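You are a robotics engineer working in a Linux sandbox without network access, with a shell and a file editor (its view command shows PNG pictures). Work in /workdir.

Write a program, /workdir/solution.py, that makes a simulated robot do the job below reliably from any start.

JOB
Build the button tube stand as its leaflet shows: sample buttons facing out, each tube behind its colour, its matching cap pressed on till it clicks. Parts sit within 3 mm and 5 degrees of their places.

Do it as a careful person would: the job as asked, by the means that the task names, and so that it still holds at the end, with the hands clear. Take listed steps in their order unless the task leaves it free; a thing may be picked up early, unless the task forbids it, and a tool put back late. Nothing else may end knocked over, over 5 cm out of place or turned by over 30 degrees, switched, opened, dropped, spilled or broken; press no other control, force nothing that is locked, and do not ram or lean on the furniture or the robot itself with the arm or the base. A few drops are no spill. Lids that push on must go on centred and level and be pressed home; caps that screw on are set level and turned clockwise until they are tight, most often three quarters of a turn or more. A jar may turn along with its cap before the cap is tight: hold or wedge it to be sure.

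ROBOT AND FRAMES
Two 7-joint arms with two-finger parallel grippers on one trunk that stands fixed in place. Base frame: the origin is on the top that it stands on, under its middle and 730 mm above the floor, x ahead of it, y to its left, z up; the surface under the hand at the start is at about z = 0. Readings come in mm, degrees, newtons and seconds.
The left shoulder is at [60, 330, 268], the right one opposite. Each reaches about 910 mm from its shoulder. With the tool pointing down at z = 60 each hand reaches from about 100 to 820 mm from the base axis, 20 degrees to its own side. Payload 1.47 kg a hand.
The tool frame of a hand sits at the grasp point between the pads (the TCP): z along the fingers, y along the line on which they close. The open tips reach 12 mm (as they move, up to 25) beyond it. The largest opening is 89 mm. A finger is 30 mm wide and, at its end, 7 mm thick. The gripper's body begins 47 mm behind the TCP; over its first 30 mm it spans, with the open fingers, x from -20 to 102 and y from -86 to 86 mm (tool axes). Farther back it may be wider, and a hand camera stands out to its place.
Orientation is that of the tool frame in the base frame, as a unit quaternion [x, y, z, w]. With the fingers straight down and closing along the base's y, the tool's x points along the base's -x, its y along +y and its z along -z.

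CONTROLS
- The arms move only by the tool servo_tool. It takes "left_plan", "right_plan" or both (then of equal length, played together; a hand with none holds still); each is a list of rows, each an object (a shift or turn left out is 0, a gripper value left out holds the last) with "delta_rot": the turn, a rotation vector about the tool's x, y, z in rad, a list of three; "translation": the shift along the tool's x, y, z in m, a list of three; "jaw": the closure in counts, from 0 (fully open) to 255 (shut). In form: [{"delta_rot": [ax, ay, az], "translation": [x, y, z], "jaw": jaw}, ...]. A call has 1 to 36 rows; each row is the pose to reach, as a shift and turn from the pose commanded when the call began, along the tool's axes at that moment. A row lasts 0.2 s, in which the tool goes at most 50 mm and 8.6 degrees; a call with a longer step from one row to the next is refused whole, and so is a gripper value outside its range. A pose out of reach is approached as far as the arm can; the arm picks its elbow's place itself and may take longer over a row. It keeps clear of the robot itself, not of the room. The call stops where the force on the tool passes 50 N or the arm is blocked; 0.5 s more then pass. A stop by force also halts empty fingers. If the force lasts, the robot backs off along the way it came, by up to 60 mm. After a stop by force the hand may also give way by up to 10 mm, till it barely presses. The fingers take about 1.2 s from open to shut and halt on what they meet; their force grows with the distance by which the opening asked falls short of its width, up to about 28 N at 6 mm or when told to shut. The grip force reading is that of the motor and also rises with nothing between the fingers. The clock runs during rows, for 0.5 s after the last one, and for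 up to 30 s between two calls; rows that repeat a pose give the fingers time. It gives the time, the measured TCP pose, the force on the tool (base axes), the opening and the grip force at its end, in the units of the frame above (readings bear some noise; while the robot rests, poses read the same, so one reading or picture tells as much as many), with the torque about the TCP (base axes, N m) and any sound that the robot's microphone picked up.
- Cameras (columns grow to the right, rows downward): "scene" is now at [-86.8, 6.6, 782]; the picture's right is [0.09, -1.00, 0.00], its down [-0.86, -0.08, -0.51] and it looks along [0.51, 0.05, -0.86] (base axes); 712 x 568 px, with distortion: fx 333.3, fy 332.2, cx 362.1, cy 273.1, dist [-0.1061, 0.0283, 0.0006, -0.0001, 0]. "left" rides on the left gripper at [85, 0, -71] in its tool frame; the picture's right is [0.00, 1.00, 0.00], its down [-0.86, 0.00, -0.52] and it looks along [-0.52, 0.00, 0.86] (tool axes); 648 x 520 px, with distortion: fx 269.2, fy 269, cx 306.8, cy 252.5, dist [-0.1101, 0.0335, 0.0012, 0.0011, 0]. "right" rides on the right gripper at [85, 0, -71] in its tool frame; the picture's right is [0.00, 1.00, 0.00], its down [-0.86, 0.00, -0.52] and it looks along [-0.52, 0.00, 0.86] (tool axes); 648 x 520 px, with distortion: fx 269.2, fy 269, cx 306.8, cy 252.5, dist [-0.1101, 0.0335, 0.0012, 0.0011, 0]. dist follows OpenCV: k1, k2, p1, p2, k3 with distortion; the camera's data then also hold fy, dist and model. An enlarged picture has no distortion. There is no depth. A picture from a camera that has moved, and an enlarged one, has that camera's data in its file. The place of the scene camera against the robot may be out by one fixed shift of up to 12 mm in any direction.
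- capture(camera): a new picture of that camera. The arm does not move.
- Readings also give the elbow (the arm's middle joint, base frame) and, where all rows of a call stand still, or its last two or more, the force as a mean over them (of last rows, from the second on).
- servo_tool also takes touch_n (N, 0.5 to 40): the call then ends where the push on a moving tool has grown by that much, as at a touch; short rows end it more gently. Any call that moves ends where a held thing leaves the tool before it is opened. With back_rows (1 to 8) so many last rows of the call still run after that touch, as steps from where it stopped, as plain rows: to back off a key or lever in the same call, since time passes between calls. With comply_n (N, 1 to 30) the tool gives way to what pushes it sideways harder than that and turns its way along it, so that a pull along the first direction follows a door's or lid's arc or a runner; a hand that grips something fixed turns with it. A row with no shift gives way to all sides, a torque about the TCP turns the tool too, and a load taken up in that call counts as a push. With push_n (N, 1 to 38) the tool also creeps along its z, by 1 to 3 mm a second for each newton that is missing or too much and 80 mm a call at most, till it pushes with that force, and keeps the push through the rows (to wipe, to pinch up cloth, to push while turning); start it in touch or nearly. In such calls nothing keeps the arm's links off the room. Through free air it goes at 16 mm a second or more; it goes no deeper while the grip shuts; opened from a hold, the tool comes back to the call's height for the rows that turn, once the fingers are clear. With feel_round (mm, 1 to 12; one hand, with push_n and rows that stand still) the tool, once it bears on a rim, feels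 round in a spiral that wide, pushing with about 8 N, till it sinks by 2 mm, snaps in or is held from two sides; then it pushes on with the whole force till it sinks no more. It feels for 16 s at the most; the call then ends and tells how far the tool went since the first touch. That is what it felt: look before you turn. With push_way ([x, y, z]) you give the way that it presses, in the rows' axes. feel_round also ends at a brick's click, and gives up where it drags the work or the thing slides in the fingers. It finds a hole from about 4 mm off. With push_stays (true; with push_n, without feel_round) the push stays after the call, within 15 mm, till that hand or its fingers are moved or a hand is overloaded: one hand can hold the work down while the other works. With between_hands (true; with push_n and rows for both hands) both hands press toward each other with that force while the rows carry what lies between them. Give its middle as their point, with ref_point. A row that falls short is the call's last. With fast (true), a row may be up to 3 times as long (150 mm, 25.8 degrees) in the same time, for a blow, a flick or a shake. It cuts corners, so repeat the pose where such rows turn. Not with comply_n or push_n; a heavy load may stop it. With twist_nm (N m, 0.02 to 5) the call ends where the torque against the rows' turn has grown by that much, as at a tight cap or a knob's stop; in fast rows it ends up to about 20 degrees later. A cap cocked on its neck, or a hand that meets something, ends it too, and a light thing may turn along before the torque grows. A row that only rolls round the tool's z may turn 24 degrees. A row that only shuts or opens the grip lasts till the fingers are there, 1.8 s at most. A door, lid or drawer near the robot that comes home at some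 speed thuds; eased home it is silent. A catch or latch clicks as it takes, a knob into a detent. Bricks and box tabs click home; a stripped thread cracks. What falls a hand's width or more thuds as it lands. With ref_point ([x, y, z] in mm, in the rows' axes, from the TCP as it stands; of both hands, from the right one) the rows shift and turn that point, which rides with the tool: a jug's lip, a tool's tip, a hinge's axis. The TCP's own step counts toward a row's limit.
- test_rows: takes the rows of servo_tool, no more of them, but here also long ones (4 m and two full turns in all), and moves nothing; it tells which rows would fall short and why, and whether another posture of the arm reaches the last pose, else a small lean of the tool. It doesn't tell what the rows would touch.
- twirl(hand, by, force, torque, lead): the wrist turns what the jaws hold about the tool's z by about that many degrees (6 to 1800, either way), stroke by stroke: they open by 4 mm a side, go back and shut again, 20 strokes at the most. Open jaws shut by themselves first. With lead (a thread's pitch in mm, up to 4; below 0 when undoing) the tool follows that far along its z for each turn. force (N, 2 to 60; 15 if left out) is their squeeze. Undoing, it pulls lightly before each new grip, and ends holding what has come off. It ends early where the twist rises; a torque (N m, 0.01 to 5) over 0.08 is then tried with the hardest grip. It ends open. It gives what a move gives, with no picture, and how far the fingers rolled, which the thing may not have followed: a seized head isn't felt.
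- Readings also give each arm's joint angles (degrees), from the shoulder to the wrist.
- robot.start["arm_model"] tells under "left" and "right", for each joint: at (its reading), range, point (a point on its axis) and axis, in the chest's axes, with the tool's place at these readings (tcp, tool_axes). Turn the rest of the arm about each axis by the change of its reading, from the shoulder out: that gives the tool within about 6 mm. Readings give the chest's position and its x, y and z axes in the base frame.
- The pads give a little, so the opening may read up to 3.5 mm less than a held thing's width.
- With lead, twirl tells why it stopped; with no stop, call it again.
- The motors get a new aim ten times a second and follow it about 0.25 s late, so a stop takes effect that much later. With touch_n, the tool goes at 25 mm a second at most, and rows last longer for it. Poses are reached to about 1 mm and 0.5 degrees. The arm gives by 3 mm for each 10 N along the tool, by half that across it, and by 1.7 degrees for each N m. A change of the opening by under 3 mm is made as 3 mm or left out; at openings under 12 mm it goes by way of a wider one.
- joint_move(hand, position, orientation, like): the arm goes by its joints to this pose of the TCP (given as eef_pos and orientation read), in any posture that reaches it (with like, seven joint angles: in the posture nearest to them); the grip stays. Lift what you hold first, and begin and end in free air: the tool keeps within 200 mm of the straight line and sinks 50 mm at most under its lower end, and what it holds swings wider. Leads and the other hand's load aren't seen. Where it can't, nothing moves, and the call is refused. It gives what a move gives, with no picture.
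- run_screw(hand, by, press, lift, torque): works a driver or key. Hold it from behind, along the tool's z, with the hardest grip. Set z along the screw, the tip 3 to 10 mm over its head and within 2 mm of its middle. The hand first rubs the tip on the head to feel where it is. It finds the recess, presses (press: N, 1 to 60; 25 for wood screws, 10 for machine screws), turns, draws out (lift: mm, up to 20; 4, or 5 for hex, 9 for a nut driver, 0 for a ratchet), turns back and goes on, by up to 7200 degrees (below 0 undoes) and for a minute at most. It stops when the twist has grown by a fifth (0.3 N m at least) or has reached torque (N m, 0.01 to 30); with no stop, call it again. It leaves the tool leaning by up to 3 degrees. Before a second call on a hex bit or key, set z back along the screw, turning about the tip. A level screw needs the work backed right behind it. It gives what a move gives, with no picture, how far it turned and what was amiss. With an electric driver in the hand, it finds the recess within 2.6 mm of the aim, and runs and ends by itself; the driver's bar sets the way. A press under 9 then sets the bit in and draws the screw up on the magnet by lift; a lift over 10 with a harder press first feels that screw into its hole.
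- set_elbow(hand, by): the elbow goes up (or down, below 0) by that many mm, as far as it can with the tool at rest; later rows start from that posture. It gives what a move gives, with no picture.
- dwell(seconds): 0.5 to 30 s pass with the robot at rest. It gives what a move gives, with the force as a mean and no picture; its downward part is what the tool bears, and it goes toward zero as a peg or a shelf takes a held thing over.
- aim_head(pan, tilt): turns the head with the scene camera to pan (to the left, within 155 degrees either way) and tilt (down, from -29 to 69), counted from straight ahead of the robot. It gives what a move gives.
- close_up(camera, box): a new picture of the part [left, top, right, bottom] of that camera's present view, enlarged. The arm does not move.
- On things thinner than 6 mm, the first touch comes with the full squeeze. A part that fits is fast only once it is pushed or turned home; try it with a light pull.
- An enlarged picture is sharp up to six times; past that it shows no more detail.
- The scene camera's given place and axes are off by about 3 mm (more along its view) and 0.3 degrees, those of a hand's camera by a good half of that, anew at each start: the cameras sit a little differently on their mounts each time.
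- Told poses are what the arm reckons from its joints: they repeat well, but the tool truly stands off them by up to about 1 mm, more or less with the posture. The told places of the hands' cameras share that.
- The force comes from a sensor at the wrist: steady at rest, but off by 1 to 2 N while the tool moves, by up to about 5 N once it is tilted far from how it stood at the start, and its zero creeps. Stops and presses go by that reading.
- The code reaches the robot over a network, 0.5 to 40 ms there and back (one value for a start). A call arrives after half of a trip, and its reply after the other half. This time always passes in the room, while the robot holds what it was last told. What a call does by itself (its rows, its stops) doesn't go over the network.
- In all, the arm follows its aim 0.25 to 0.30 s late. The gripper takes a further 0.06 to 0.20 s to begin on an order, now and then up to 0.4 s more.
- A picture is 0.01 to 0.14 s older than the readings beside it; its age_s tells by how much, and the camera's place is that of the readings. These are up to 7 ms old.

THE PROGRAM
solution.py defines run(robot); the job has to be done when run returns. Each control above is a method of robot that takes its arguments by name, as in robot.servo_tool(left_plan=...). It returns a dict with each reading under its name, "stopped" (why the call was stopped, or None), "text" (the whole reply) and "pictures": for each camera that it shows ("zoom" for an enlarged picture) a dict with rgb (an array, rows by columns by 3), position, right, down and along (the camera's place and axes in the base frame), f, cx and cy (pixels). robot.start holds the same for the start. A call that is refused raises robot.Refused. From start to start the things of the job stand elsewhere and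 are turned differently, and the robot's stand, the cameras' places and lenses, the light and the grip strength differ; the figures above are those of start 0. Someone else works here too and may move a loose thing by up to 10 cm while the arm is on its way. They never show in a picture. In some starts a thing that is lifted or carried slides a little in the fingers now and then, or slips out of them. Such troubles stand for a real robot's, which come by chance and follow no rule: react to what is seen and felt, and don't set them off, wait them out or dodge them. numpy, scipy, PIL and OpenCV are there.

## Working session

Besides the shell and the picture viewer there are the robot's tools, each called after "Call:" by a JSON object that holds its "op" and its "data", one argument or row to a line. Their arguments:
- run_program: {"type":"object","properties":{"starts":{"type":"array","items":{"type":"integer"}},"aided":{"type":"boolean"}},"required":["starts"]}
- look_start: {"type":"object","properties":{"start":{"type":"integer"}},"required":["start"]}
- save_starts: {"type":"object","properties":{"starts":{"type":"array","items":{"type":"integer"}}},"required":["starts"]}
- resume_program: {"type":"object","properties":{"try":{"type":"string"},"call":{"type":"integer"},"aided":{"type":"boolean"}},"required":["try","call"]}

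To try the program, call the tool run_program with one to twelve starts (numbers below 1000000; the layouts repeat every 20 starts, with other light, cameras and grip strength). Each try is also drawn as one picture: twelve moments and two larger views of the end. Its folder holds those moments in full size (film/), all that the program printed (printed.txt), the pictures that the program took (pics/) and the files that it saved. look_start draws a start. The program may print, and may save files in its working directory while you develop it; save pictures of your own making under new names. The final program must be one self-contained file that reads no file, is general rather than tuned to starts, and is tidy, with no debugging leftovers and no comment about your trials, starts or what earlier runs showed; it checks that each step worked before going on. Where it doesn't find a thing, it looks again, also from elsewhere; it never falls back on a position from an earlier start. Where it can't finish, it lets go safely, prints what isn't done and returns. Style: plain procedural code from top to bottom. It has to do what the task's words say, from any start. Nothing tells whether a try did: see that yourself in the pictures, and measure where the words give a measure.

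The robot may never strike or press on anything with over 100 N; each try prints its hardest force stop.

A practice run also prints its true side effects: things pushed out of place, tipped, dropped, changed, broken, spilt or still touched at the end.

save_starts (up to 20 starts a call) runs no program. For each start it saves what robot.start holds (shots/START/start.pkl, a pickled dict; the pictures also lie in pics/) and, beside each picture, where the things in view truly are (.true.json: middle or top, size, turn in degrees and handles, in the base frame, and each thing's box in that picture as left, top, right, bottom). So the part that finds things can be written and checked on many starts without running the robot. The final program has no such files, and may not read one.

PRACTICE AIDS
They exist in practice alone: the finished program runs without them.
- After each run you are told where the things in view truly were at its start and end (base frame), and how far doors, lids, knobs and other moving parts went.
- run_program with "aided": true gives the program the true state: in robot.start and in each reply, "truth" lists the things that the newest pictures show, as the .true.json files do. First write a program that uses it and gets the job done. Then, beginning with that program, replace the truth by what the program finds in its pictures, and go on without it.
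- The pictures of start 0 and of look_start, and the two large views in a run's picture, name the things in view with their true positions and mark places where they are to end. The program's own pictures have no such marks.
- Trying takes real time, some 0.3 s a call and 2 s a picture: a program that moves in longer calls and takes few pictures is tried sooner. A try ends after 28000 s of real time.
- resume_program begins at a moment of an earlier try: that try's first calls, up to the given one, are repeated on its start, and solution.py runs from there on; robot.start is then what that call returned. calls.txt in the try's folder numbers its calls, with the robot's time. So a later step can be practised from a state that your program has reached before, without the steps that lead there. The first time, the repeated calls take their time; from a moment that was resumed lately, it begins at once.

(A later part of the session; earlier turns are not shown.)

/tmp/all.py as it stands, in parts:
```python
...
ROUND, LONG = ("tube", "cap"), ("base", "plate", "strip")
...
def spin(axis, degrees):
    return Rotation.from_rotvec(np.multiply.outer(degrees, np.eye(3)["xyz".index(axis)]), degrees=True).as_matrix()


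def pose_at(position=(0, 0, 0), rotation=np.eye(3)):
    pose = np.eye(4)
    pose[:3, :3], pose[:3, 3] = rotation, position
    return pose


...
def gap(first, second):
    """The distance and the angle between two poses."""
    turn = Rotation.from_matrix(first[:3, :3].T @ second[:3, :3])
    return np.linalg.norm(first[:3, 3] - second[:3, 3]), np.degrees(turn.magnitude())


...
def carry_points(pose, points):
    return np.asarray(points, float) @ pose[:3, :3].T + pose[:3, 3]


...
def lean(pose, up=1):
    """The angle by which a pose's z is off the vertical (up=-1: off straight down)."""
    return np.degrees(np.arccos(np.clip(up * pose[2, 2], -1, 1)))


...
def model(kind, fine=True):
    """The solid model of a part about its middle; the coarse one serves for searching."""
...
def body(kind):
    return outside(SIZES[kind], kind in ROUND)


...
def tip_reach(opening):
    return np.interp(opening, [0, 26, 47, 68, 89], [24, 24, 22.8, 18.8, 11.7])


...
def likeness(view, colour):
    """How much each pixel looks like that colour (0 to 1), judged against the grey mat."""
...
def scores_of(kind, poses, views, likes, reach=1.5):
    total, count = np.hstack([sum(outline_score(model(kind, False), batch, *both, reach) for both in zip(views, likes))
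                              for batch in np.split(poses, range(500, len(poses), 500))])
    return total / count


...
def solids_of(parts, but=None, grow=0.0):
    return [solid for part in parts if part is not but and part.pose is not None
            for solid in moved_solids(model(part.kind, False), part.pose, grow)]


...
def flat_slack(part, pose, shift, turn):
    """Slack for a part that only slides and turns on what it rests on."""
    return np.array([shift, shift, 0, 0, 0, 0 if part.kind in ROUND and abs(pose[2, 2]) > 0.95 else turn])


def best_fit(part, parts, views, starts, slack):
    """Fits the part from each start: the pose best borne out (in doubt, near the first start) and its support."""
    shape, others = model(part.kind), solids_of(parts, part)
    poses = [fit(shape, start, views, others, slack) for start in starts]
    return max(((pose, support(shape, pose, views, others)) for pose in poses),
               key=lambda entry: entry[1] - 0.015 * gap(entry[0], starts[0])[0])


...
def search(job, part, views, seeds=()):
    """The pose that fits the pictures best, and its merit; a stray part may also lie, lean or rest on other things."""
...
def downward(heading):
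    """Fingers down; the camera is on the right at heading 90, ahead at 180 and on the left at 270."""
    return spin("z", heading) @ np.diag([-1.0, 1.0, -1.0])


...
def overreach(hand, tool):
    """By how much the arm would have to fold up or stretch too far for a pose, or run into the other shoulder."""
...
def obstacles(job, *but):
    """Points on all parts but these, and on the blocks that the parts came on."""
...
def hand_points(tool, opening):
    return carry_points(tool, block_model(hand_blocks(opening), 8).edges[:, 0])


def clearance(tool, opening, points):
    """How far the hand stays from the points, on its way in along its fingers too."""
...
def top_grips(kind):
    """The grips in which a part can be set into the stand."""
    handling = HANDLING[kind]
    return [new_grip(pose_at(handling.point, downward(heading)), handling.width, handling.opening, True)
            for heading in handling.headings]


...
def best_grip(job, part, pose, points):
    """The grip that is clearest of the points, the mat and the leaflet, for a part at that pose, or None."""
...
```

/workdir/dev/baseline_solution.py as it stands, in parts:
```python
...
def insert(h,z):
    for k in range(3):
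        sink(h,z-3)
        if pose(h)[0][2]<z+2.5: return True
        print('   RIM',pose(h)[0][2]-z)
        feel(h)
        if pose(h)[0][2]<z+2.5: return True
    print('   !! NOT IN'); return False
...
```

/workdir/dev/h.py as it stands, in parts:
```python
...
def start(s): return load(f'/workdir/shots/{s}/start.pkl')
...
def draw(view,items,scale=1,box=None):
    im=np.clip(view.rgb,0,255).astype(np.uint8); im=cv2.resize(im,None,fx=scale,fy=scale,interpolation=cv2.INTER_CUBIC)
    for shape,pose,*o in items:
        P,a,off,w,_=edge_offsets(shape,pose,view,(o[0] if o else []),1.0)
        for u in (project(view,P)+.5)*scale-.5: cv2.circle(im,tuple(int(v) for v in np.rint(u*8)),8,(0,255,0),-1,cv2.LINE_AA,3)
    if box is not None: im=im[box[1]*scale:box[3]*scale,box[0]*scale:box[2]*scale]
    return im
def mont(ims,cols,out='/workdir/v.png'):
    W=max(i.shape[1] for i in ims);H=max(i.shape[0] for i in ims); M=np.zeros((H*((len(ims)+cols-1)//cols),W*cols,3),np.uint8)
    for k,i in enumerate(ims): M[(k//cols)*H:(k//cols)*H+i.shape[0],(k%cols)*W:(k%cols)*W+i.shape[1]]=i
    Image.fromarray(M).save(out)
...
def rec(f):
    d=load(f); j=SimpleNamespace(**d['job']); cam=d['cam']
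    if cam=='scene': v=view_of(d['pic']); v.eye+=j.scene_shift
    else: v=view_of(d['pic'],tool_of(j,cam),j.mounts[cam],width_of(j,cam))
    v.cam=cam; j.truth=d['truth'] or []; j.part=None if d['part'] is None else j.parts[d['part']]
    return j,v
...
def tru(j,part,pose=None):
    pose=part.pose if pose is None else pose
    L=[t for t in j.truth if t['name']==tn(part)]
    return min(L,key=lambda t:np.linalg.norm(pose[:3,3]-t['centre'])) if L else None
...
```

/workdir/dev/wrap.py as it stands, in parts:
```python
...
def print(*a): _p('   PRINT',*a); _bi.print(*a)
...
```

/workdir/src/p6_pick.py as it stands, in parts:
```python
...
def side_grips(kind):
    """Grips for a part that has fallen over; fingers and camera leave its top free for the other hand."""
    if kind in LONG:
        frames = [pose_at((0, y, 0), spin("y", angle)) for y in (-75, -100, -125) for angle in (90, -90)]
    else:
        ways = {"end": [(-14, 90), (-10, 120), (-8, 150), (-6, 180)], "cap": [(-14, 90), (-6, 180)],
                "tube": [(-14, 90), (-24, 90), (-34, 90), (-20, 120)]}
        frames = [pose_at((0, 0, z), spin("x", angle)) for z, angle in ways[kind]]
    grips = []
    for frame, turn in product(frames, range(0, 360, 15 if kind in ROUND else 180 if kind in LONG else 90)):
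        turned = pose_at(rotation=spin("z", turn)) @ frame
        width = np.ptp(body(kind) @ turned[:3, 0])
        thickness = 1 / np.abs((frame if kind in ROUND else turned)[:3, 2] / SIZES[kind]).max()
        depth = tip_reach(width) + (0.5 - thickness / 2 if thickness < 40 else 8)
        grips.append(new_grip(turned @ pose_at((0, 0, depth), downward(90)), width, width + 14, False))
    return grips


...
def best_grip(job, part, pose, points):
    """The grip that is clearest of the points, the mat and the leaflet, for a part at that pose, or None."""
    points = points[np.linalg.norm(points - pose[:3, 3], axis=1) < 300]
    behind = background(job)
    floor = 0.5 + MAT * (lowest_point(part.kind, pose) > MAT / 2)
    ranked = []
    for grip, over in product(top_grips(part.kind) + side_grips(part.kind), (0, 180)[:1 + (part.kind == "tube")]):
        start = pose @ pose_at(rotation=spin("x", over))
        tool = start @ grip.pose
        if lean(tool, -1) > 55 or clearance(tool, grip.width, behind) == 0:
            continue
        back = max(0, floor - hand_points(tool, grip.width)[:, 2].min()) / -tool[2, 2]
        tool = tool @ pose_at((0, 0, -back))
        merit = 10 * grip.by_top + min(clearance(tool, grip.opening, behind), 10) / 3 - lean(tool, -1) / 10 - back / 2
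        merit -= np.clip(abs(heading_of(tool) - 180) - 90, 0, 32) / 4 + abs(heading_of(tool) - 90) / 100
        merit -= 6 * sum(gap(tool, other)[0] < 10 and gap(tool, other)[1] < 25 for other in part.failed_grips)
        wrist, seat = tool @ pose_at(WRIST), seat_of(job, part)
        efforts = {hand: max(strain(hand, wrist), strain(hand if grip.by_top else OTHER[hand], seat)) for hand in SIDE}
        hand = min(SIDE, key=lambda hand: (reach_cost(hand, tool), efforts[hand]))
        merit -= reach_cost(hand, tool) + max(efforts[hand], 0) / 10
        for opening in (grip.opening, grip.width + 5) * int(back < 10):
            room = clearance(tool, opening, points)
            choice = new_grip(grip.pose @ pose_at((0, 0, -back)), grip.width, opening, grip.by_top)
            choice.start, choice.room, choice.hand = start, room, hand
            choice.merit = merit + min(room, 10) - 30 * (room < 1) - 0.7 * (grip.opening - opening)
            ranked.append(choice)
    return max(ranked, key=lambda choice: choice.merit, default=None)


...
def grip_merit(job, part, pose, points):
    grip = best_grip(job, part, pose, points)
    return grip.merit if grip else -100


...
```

```bash
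cd /workdir && cat > dev/t54.py <<'E'
import sys; sys.path.insert(0,'/workdir/dev')
from h import *
def cases(runs,name='end piece'):
    out=[]
    for d in sorted(glob.glob(f'/workdir/runs/{runs}_start*')):
        pic=None; seen=set(); fresh=False
        for l in open(d+'/log.txt'):
            if l.startswith('   pic'): pic=l.split()[2]
            if 'DROP' in l or 'slipped' in l: fresh=True
            m=re.search(r'search '+name+r' merit (\S+) \(array\(\[(.*?)\]\), array\(\[(.*?)\]\)\) err \[(.*?)\]',l)
            if m and 'relocate' in pic and np.abs(np.array(m[4].split(),float)).max()<3.5:
                p=pose_at(eval(m[2]),Rotation.from_euler('xyz',eval(m[3]),degrees=True).as_matrix()); k=tuple((p[:3,3]/12).round())
                if k not in seen and lean(p)>20: seen.add(k); out.append((d+'/'+pic+'.pkl',p,fresh))
                fresh=False
    return out
def one(c):
    f,pose,fresh=c; j,v=rec(f); p=j.part; p.pose=pose; p.failed_grips=[]
    b=best_grip(j,p,p.pose,obstacles(j,p)); s=f"{f[14:25]} {'*' if fresh else ' '} {(pose[:3,3]-j.base.pose[:3,3]*[1,1,0]+[240,0,0]).round()} x0 {j.base.pose[0,3]-240:.0f} top {pose[:3,2].round(1)} "
    if b is None: return s+'none'
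    t=b.start@b.pose
    return s+f"{b.hand[0]} w {b.width:.0f} merit {b.merit:.0f} room {b.room:.0f} lean {lean(t,-1):.0f} over {overreach(b.hand,t):.0f} ang {np.degrees(np.arccos(-b.pose[2,2])):.0f}"
if __name__=='__main__':
    from multiprocessing import Pool
    with Pool(2) as P:
        for r in P.imap(one,cases('04[04]')): print(r)
E
python dev/t54.py; python - <<'E'
import sys; sys.path.insert(0,'/workdir/dev')
from h import *
for z in (-24,-14,-4):
  for a in (55,65,75,90,105):
    fr=pose_at((0,0,z),spin('x',a)); g=fr@pose_at((0,0,tip_reach(52)-5.5),downward(90)); giver=hand_points(g,66)
    print(z,a,max(round(clearance(t.pose,t.opening,giver)) for t in top_grips('end')),end=' | ')
  print()
E
grep -h "track end piece" runs/044_start{55,61,63}/log.txt | cut -c1-40 | tr '\n' ';' | sed 's/   track end piece//g'
```

```text
040_start55 * [ 216. -241.   27.] x0 0 top [-0. -1. -0.] l w 52 merit 5 room 3 lean 1 over 0 ang 90
040_start59 * [ 231. -191.   30.] x0 -1 top [0.2 0.9 0.4] l w 52 merit -10 room 4 lean 24 over 0 ang 90
040_start59 * [220. 194.  28.] x0 -1 top [ 0.  -0.9  0.4] r w 52 merit -93 room 0 lean 23 over 9 ang 90
040_start59   [193. 190.  29.] x0 1 top [ 0.  -0.9  0.5] r w 52 merit -78 room 7 lean 27 over 26 ang 90
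040_start59   [177. 190.  15.] x0 -1 top [ 0. -1. -0.] r w 52 merit -42 room 9 lean 1 over 12 ang 90
040_start60 * [219. 198.  34.] x0 1 top [ 0.1 -1.   0.2] r w 52 merit -72 room 0 lean 11 over 1 ang 90
040_start60   [193. 198.  35.] x0 1 top [ 0.1 -1.   0.2] r w 52 merit -60 room 5 lean 11 over 24 ang 90
040_start60   [171. 198.  21.] x0 1 top [ 0.  -1.  -0.1] r w 52 merit -82 room 5 lean 14 over 47 ang 90
040_start60 * [ 219. -123.   39.] x0 0 top [0.1 1.  0. ] l w 52 merit 4 room 2 lean 1 over 0 ang 90
040_start61 * [ 147. -204.   13.] x0 51 top [-0.8  0.6 -0.2] l w 52 merit 5 room 6 lean 21 over 0 ang 120
040_start61 * [115. 222.   6.] x0 51 top [-0.4 -0.9  0. ] r w 52 merit -83 room 19 lean 1 over 48 ang 90
040_start61   [115. 222.   6.] x0 51 top [-0.4 -0.9 -0. ] l w 52 merit -70 room 16 lean 30 over 31 ang 120
040_start62 * [ 200. -193.   29.] x0 -0 top [-0.1  0.9  0.4] l w 52 merit -7 room 5 lean 25 over 0 ang 90
040_start62   [ 180. -190.   14.] x0 -0 top [-0.1  1.  -0. ] l w 52 merit -40 room 10 lean 1 over 12 ang 90
040_start63 * [ 277. -208.   38.] x0 -0 top [ 1.  -0.   0.2] l w 12 merit 2 room 16 lean 9 over 0 ang 90
040_start64 * [ 220. -212.   24.] x0 0 top [-0.   1.  -0.2] l w 52 merit 6 room 4 lean 14 over 0 ang 90
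044_start55 * [139. 209.  29.] x0 1 top [-0.9 -0.  -0.5] l w 12 merit -31 room 0 lean 33 over 0 ang 150
044_start55   [142. 178.  11.] x0 1 top [-1.   0.2 -0.2] l w 52 merit 6 room 5 lean 18 over 0 ang 120
044_start55   [142. 134.  11.] x0 1 top [-1.   0.2 -0.2] r w 52 merit 11 room 13 lean 10 over 0 ang 90
044_start57 * [213. 194.  27.] x0 1 top [ 0.1 -0.9  0.4] r w 52 merit -106 room 0 lean 25 over 19 ang 90
044_start57   [254. 191.  27.] x0 1 top [ 0.1 -0.9  0.5] r w 52 merit -49 room 0 lean 27 over 0 ang 90
044_start57   [229. 192.  28.] x0 -1 top [ 0.  -0.9  0.5] r w 52 merit -47 room 0 lean 27 over 0 ang 90
044_start57   [274. 192.  28.] x0 -2 top [ 0.  -0.9  0.5] r w 52 merit -48 room 0 lean 27 over 0 ang 90
044_start57   [276. 203.  26.] x0 -2 top [-0.4 -0.8  0.4] l w 52 merit -30 room 0 lean 23 over 0 ang 90
044_start57   [271. 216.  14.] x0 -2 top [-0.6 -0.8  0. ] r w 52 merit -29 room 0 lean 1 over 0 ang 90
044_start57 * [ 163. -209.   15.] x0 -2 top [-0.  1.  0.] l w 52 merit -110 room 0 lean 1 over 43 ang 90
044_start59 * [218. 205.  33.] x0 -1 top [ 0.  -1.   0.2] r w 52 merit -70 room 0 lean 9 over 1 ang 90
044_start59   [239. 243.  26.] x0 1 top [ 0. -1. -0.] r w 52 merit -29 room 0 lean 1 over 0 ang 90
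044_start59   [219. 208.  22.] x0 -1 top [ 0.  -1.  -0.2] r w 52 merit -30 room 0 lean 12 over 0 ang 90
044_start59   [207. 208.  22.] x0 1 top [ 0.1 -1.  -0.2] r w 52 merit -32 room 0 lean 12 over 0 ang 90
044_start59   [193. 208.  23.] x0 1 top [ 0.4 -0.9 -0.2] l w 52 merit -54 room 3 lean 13 over 11 ang 90
044_start59 * [ 213. -122.   38.] x0 -1 top [0.1 1.  0. ] l w 52 merit 4 room 1 lean 1 over 0 ang 90
044_start60 * [141. 189.  32.] x0 1 top [-0.9  0.  -0.5] l w 12 merit -31 room 0 lean 32 over 0 ang 150
044_start61 * [ 217. -205.   33.] x0 51 top [-0.   1.   0.2] l w 52 merit 6 room 3 lean 11 over 0 ang 90
044_start61 * [221. 162.  39.] x0 51 top [ 0.5 -0.9 -0. ] r w 52 merit -4 room 2 lean 1 over 0 ang 90
044_start61   [221. 191.  31.] x0 51 top [ 0.5 -0.8  0.4] r w 52 merit -106 room 0 lean 24 over 1 ang 90
044_start61   [262. 188.  32.] x0 51 top [ 0.5 -0.8  0.4] l w 52 merit -39 room 0 lean 26 over 0 ang 90
044_start61   [239. 189.  32.] x0 49 top [ 0.5 -0.8  0.4] l w 52 merit -39 room 0 lean 25 over 0 ang 90
044_start61   [284. 189.  32.] x0 49 top [ 0.5 -0.8  0.4] l w 52 merit -39 room 0 lean 26 over 0 ang 90
044_start61   [303. 187.  27.] x0 49 top [ 0.4 -0.9  0. ] none
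044_start61   [286. 203.  15.] x0 47 top [ 0.4 -0.9  0. ] l w 52 merit -35 room 0 lean 0 over 0 ang 90
044_start62 * [ 222. -145.   38.] x0 -0 top [0.4 0.9 0. ] l w 52 merit -1 room 1 lean 1 over 0 ang 90
044_start62 * [269. 181.  32.] x0 -0 top [1. 0. 0.] l w 12 merit -40 room 0 lean 42 over 0 ang 90
044_start62   [265. 198.  16.] x0 1 top [1. 0. 0.] r w 52 merit -36 room 0 lean 1 over 0 ang 90
044_start62   [220. 200.  16.] x0 -0 top [1. 0. 0.] r w 52 merit -77 room 0 lean 2 over 1 ang 90
044_start63 * [138. 149.  11.] x0 0 top [-0.8  0.6 -0.2] l w 52 merit 1 room 2 lean 22 over 0 ang 120
044_start63 * [ 275. -182.   34.] x0 0 top [1.  0.2 0. ] l w 12 merit 4 room 9 lean 0 over 0 ang 90
044_start63 * [403.  -0.  54.] x0 0 top [1.  0.  0.2] r w 12 merit 3 room 26 lean 10 over 0 ang 90
044_start64 * [ 205. -189.   31.] x0 1 top [-0.   0.9  0.5] l w 52 merit -68 room 6 lean 28 over 16 ang 90
044_start64   [ 247. -185.   32.] x0 1 top [-0.   0.9  0.5] l w 52 merit -51 room 0 lean 32 over 0 ang 90
-24 55 0 | -24 65 7 | -24 75 14 | -24 90 25 | -24 105 25 | 
-14 55 0 | -14 65 2 | -14 75 11 | -14 90 19 | -14 105 20 | 
-4 55 0 | -4 65 0 | -4 75 11 | -4 90 17 | -4 105 18 | 
 sup 0.93 moved [-0.87; sup 0.88 moved [-0.  ; sup 0.90 moved [0.23 ; !! None; !! None; !! None; !! None; !! None; sup 0.60 moved [-0.57; sup 0.90 moved [-0.27; sup 0.66 moved [-0.26; sup 0.89 moved [-0.06; !! None; !! None; sup 0.93 moved [-0.36; sup 0.95 moved [-0.7 ; !! None; sup 0.87 moved [-0.54; sup 0.81 moved [ 0.39;
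```

```bash
cd /workdir && python - <<'E'
def sub(f,a,b):
    s=open(f).read(); assert s.count(a)==1,(f,a,s.count(a)); open(f,'w').write(s.replace(a,b))
P='src/p6_pick.py'
sub(P,'''        ways = {"end": [(-14, 90), (-10, 120), (-8, 150), (-6, 180)], "cap": [(-14, 90), (-6, 180)],
                "tube": [(-14, 90), (-24, 90), (-34, 90), (-20, 120)]}
''','''        ways = {"end": [*product((-14, -24, -4), (90, 75, 105)), (-24, 65), (-10, 120), (-8, 150), (-6, 180)],
                "tube": [(-14, 90), (-24, 90), (-34, 90), (-20, 120)], "cap": [(-14, 90), (-6, 180)]}
''')
sub(P,'''    for grip, over in product(top_grips(part.kind) + side_grips(part.kind), (0, 180)[:1 + (part.kind == "tube")]):
''','''    flips, shortenings = (0, 180)[:1 + (part.kind == "tube")], (0, 5)[:1 + (part.kind == "end")]
    for grip, over, short in product(top_grips(part.kind) + side_grips(part.kind), flips, shortenings):
''')
sub(P,'''        back = max(0, floor - hand_points(tool, grip.width)[:, 2].min()) / -tool[2, 2]
''','''        back = max(short, (floor - hand_points(tool, grip.width)[:, 2].min()) / -tool[2, 2])
''')
sub('dev/t54.py','''    return s+f"{b.hand[0]}''','''    near=[o for o in j.parts if o.kind in ROUND and gap(o.pose,p.pose)[0]<110]
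    if b.merit<-12:
        s+=f"[free {grip_merit(j,p,p.pose,obstacles(j,p,*near)):.0f}] "+' '.join(o.name for o in j.parts if o is not p and clearance(t,b.opening,carry_points(o.pose,body(o.kind)))<1)+' | '
    return s+f"{b.hand[0]}''')
E
python dev/t54.py | cut -c5-
```

```text
start55 * [ 216. -241.   27.] x0 0 top [-0. -1. -0.] l w 52 merit 8 room 11 lean 14 over 0 ang 105
start59 * [ 231. -191.   30.] x0 -1 top [0.2 0.9 0.4] l w 52 merit 5 room 5 lean 10 over 0 ang 75
start59 * [220. 194.  28.] x0 -1 top [ 0.  -0.9  0.4] [free 9] pink tube | r w 52 merit -29 room 0 lean 2 over 0 ang 65
start59   [193. 190.  29.] x0 1 top [ 0.  -0.9  0.5] [free -46]  | r w 52 merit -46 room 2 lean 3 over 9 ang 65
start59   [177. 190.  15.] x0 -1 top [ 0. -1. -0.] l w 52 merit 7 room 11 lean 15 over 0 ang 75
start60 * [219. 198.  34.] x0 1 top [ 0.1 -1.   0.2] r w 52 merit -7 room 2 lean 4 over 0 ang 75
start60   [193. 198.  35.] x0 1 top [ 0.1 -1.   0.2] r w 52 merit 9 room 9 lean 4 over 0 ang 75
start60   [171. 198.  21.] x0 1 top [ 0.  -1.  -0.1] l w 52 merit 6 room 11 lean 23 over 0 ang 75
start60 * [ 219. -123.   39.] x0 0 top [0.1 1.  0. ] l w 52 merit 6 room 7 lean 1 over 0 ang 90
start61 * [ 147. -204.   13.] x0 51 top [-0.8  0.6 -0.2] l w 52 merit 9 room 7 lean 10 over 0 ang 105
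start61 * [115. 222.   6.] x0 51 top [-0.4 -0.9  0. ] [free -81]  | r w 52 merit -81 room 18 lean 24 over 47 ang 65
start61   [115. 222.   6.] x0 51 top [-0.4 -0.9 -0. ] [free -70]  | l w 52 merit -70 room 16 lean 30 over 31 ang 120
start62 * [ 200. -193.   29.] x0 -0 top [-0.1  0.9  0.4] l w 52 merit 6 room 4 lean 10 over 0 ang 75
start62   [ 180. -190.   14.] x0 -0 top [-0.1  1.  -0. ] r w 52 merit 8 room 9 lean 16 over 0 ang 75
start63 * [ 277. -208.   38.] x0 -0 top [ 1.  -0.   0.2] r w 12 merit 2 room 13 lean 6 over 0 ang 75
start64 * [ 220. -212.   24.] x0 0 top [-0.   1.  -0.2] l w 52 merit 11 room 10 lean 1 over 0 ang 105
start55 * [139. 209.  29.] x0 1 top [-0.9 -0.  -0.5] [free -31] pink tube | l w 12 merit -31 room 0 lean 33 over 0 ang 150
start55   [142. 178.  11.] x0 1 top [-1.   0.2 -0.2] r w 52 merit 10 room 8 lean 4 over 0 ang 105
start55   [142. 134.  11.] x0 1 top [-1.   0.2 -0.2] r w 52 merit 12 room 11 lean 6 over 0 ang 105
start57 * [213. 194.  27.] x0 1 top [ 0.1 -0.9  0.4] [free -30] pink tube | r w 52 merit -30 room 0 lean 0 over 0 ang 65
start57   [254. 191.  27.] x0 1 top [ 0.1 -0.9  0.5] [free 9] pink tube | r w 52 merit -30 room 0 lean 2 over 0 ang 65
start57   [229. 192.  28.] x0 -1 top [ 0.  -0.9  0.5] [free 9] pink tube | r w 52 merit -29 room 0 lean 2 over 0 ang 65
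start57   [274. 192.  28.] x0 -2 top [ 0.  -0.9  0.5] [free -29] pink tube black tube white tube | r w 52 merit -29 room 0 lean 2 over 0 ang 65
start57   [276. 203.  26.] x0 -2 top [-0.4 -0.8  0.4] [free -28] pink tube orange tube white tube | r w 52 merit -28 room 0 lean 2 over 0 ang 65
start57   [271. 216.  14.] x0 -2 top [-0.6 -0.8  0. ] [free -29] pink tube orange tube white tube | r w 52 merit -29 room 0 lean 1 over 0 ang 90
start57 * [ 163. -209.   15.] x0 -2 top [-0.  1.  0.] [free -33]  | r w 52 merit -33 room 0 lean 24 over 0 ang 65
start59 * [218. 205.  33.] x0 -1 top [ 0.  -1.   0.2] r w 52 merit 0 room 2 lean 6 over 0 ang 75
start59   [239. 243.  26.] x0 1 top [ 0. -1. -0.] [free 6] pink tube | r w 52 merit -29 room 0 lean 1 over 0 ang 90
start59   [219. 208.  22.] x0 -1 top [ 0.  -1.  -0.2] l w 52 merit 5 room 9 lean 27 over 0 ang 75
start59   [207. 208.  22.] x0 1 top [ 0.1 -1.  -0.2] l w 52 merit 0 room 3 lean 27 over 0 ang 75
start59   [193. 208.  23.] x0 1 top [ 0.4 -0.9 -0.2] l w 52 merit -0 room 9 lean 27 over 0 ang 75
start59 * [ 213. -122.   38.] x0 -1 top [0.1 1.  0. ] l w 52 merit 6 room 6 lean 1 over 0 ang 90
start60 * [141. 189.  32.] x0 1 top [-0.9  0.  -0.5] [free -31] pink tube | l w 12 merit -31 room 0 lean 32 over 0 ang 150
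start61 * [ 217. -205.   33.] x0 51 top [-0.   1.   0.2] l w 52 merit 12 room 9 lean 4 over 0 ang 75
start61 * [221. 162.  39.] x0 51 top [ 0.5 -0.9 -0. ] r w 52 merit -1 room 8 lean 1 over 0 ang 90
start61   [221. 191.  31.] x0 51 top [ 0.5 -0.8  0.4] [free -6] pink tube | l w 52 merit -37 room 0 lean 12 over 0 ang 65
start61   [262. 188.  32.] x0 51 top [ 0.5 -0.8  0.4] [free -38] pink tube black tube white tube | l w 52 merit -38 room 0 lean 14 over 0 ang 65
start61   [239. 189.  32.] x0 49 top [ 0.5 -0.8  0.4] [free -7] base pink tube white tube | l w 52 merit -38 room 0 lean 15 over 0 ang 75
start61   [284. 189.  32.] x0 49 top [ 0.5 -0.8  0.4] [free -5] pink tube black tube | l w 52 merit -37 room 0 lean 13 over 0 ang 65
start61   [303. 187.  27.] x0 49 top [ 0.4 -0.9  0. ] [free -42] pink tube orange tube black tube white tube | l w 52 merit -42 room 0 lean 33 over 0 ang 105
start61   [286. 203.  15.] x0 47 top [ 0.4 -0.9  0. ] [free 5] pink tube black tube | l w 52 merit -35 room 0 lean 0 over 0 ang 90
start62 * [ 222. -145.   38.] x0 -0 top [0.4 0.9 0. ] l w 52 merit 2 room 6 lean 1 over 0 ang 90
start62 * [269. 181.  32.] x0 -0 top [1. 0. 0.] [free -40] base | l w 12 merit -40 room 0 lean 42 over 0 ang 90
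start62   [265. 198.  16.] x0 1 top [1. 0. 0.] [free -36] base | r w 52 merit -36 room 0 lean 1 over 0 ang 90
start62   [220. 200.  16.] x0 -0 top [1. 0. 0.] [free -36] base | r w 52 merit -36 room 0 lean 2 over 0 ang 90
start63 * [138. 149.  11.] x0 0 top [-0.8  0.6 -0.2] r w 52 merit 12 room 10 lean 9 over 0 ang 105
start63 * [ 275. -182.   34.] x0 0 top [1.  0.2 0. ] l w 12 merit 4 room 9 lean 0 over 0 ang 90
start63 * [403.  -0.  54.] x0 0 top [1.  0.  0.2] r w 12 merit 4 room 29 lean 6 over 0 ang 75
start64 * [ 205. -189.   31.] x0 1 top [-0.   0.9  0.5] [free -45]  | l w 52 merit -45 room 6 lean 13 over 13 ang 75
start64   [ 247. -185.   32.] x0 1 top [-0.   0.9  0.5] l w 52 merit 3 room 1 lean 17 over 0 ang 75
```

```bash
cd /workdir && cat > dev/t55.py <<'E'
import sys; sys.path.insert(0,'/workdir/dev')
from h import *
ims=[]
for d in sorted(glob.glob('/workdir/runs/0[34][0-9]_start*')):
    if not os.path.exists(d+'/log.txt'): continue
    L=open(d+'/log.txt').read().split('\n'); n=0
    for a,b in zip(L,L[1:]):
        if a.startswith('   pic') and '_pick_' in a and 'None' in b and n<2:
            f=d+'/'+a.split()[2]+'.pkl'; j,v=rec(f); p=j.part
            if 'plate' in b or p.name not in b: continue
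            n+=1; t=tru(j,p); o=solids_of(j.parts,p)
            pose,sh=best_fit(p,j.parts,[v],[p.pose],flat_slack(p,p.pose,3,2)+.5*p.stray)
            sc=scores_of(p.kind,pose[None],[v],[likeness(v,p.colour)])[0]
            print(f[14:],p.stray,f'sup {sh:.2f} score {sc:.2f} moved {gap(pose,p.pose)[0]:.1f} err',None if t is None else (pose[:3,3]-t['centre']).round())
            if p.kind=='end' and n==1: ims.append(draw(v,[(model('end'),pose,o+v.hand)],1,(120,130,500,420)))
mont(ims[:6],3)
E
python dev/t55.py
```

```text
036_start45/041_blue_cap_pick_right.pkl False sup 0.08 score 0.00 moved 0.5 err [ -6. -95.   0.]
040_start58/075_sample_strip_pick_right.pkl True sup 0.32 score 0.16 moved 0.7 err [ 2. -1.  5.]
044_start55/040_end_piece_pick_left.pkl True sup 0.52 score 0.53 moved 2.5 err [-3. -0. -2.]
044_start55/046_end_piece_pick_left.pkl True sup 0.55 score 0.54 moved 2.6 err [-3. -0. -2.]
044_start61/048_end_piece_pick_right.pkl True sup 0.58 score 0.51 moved 0.8 err [ 0. -1. -0.]
044_start61/054_end_piece_pick_right.pkl True sup 0.60 score 0.51 moved 0.8 err [ 0. -1.  0.]
044_start63/037_end_piece_pick_right.pkl True sup 0.13 score 0.09 moved 0.2 err [ 68. -57.   6.]
044_start64/036_end_piece_pick_right.pkl True sup 0.57 score 0.55 moved 1.6 err [ 1. -3. -3.]
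```

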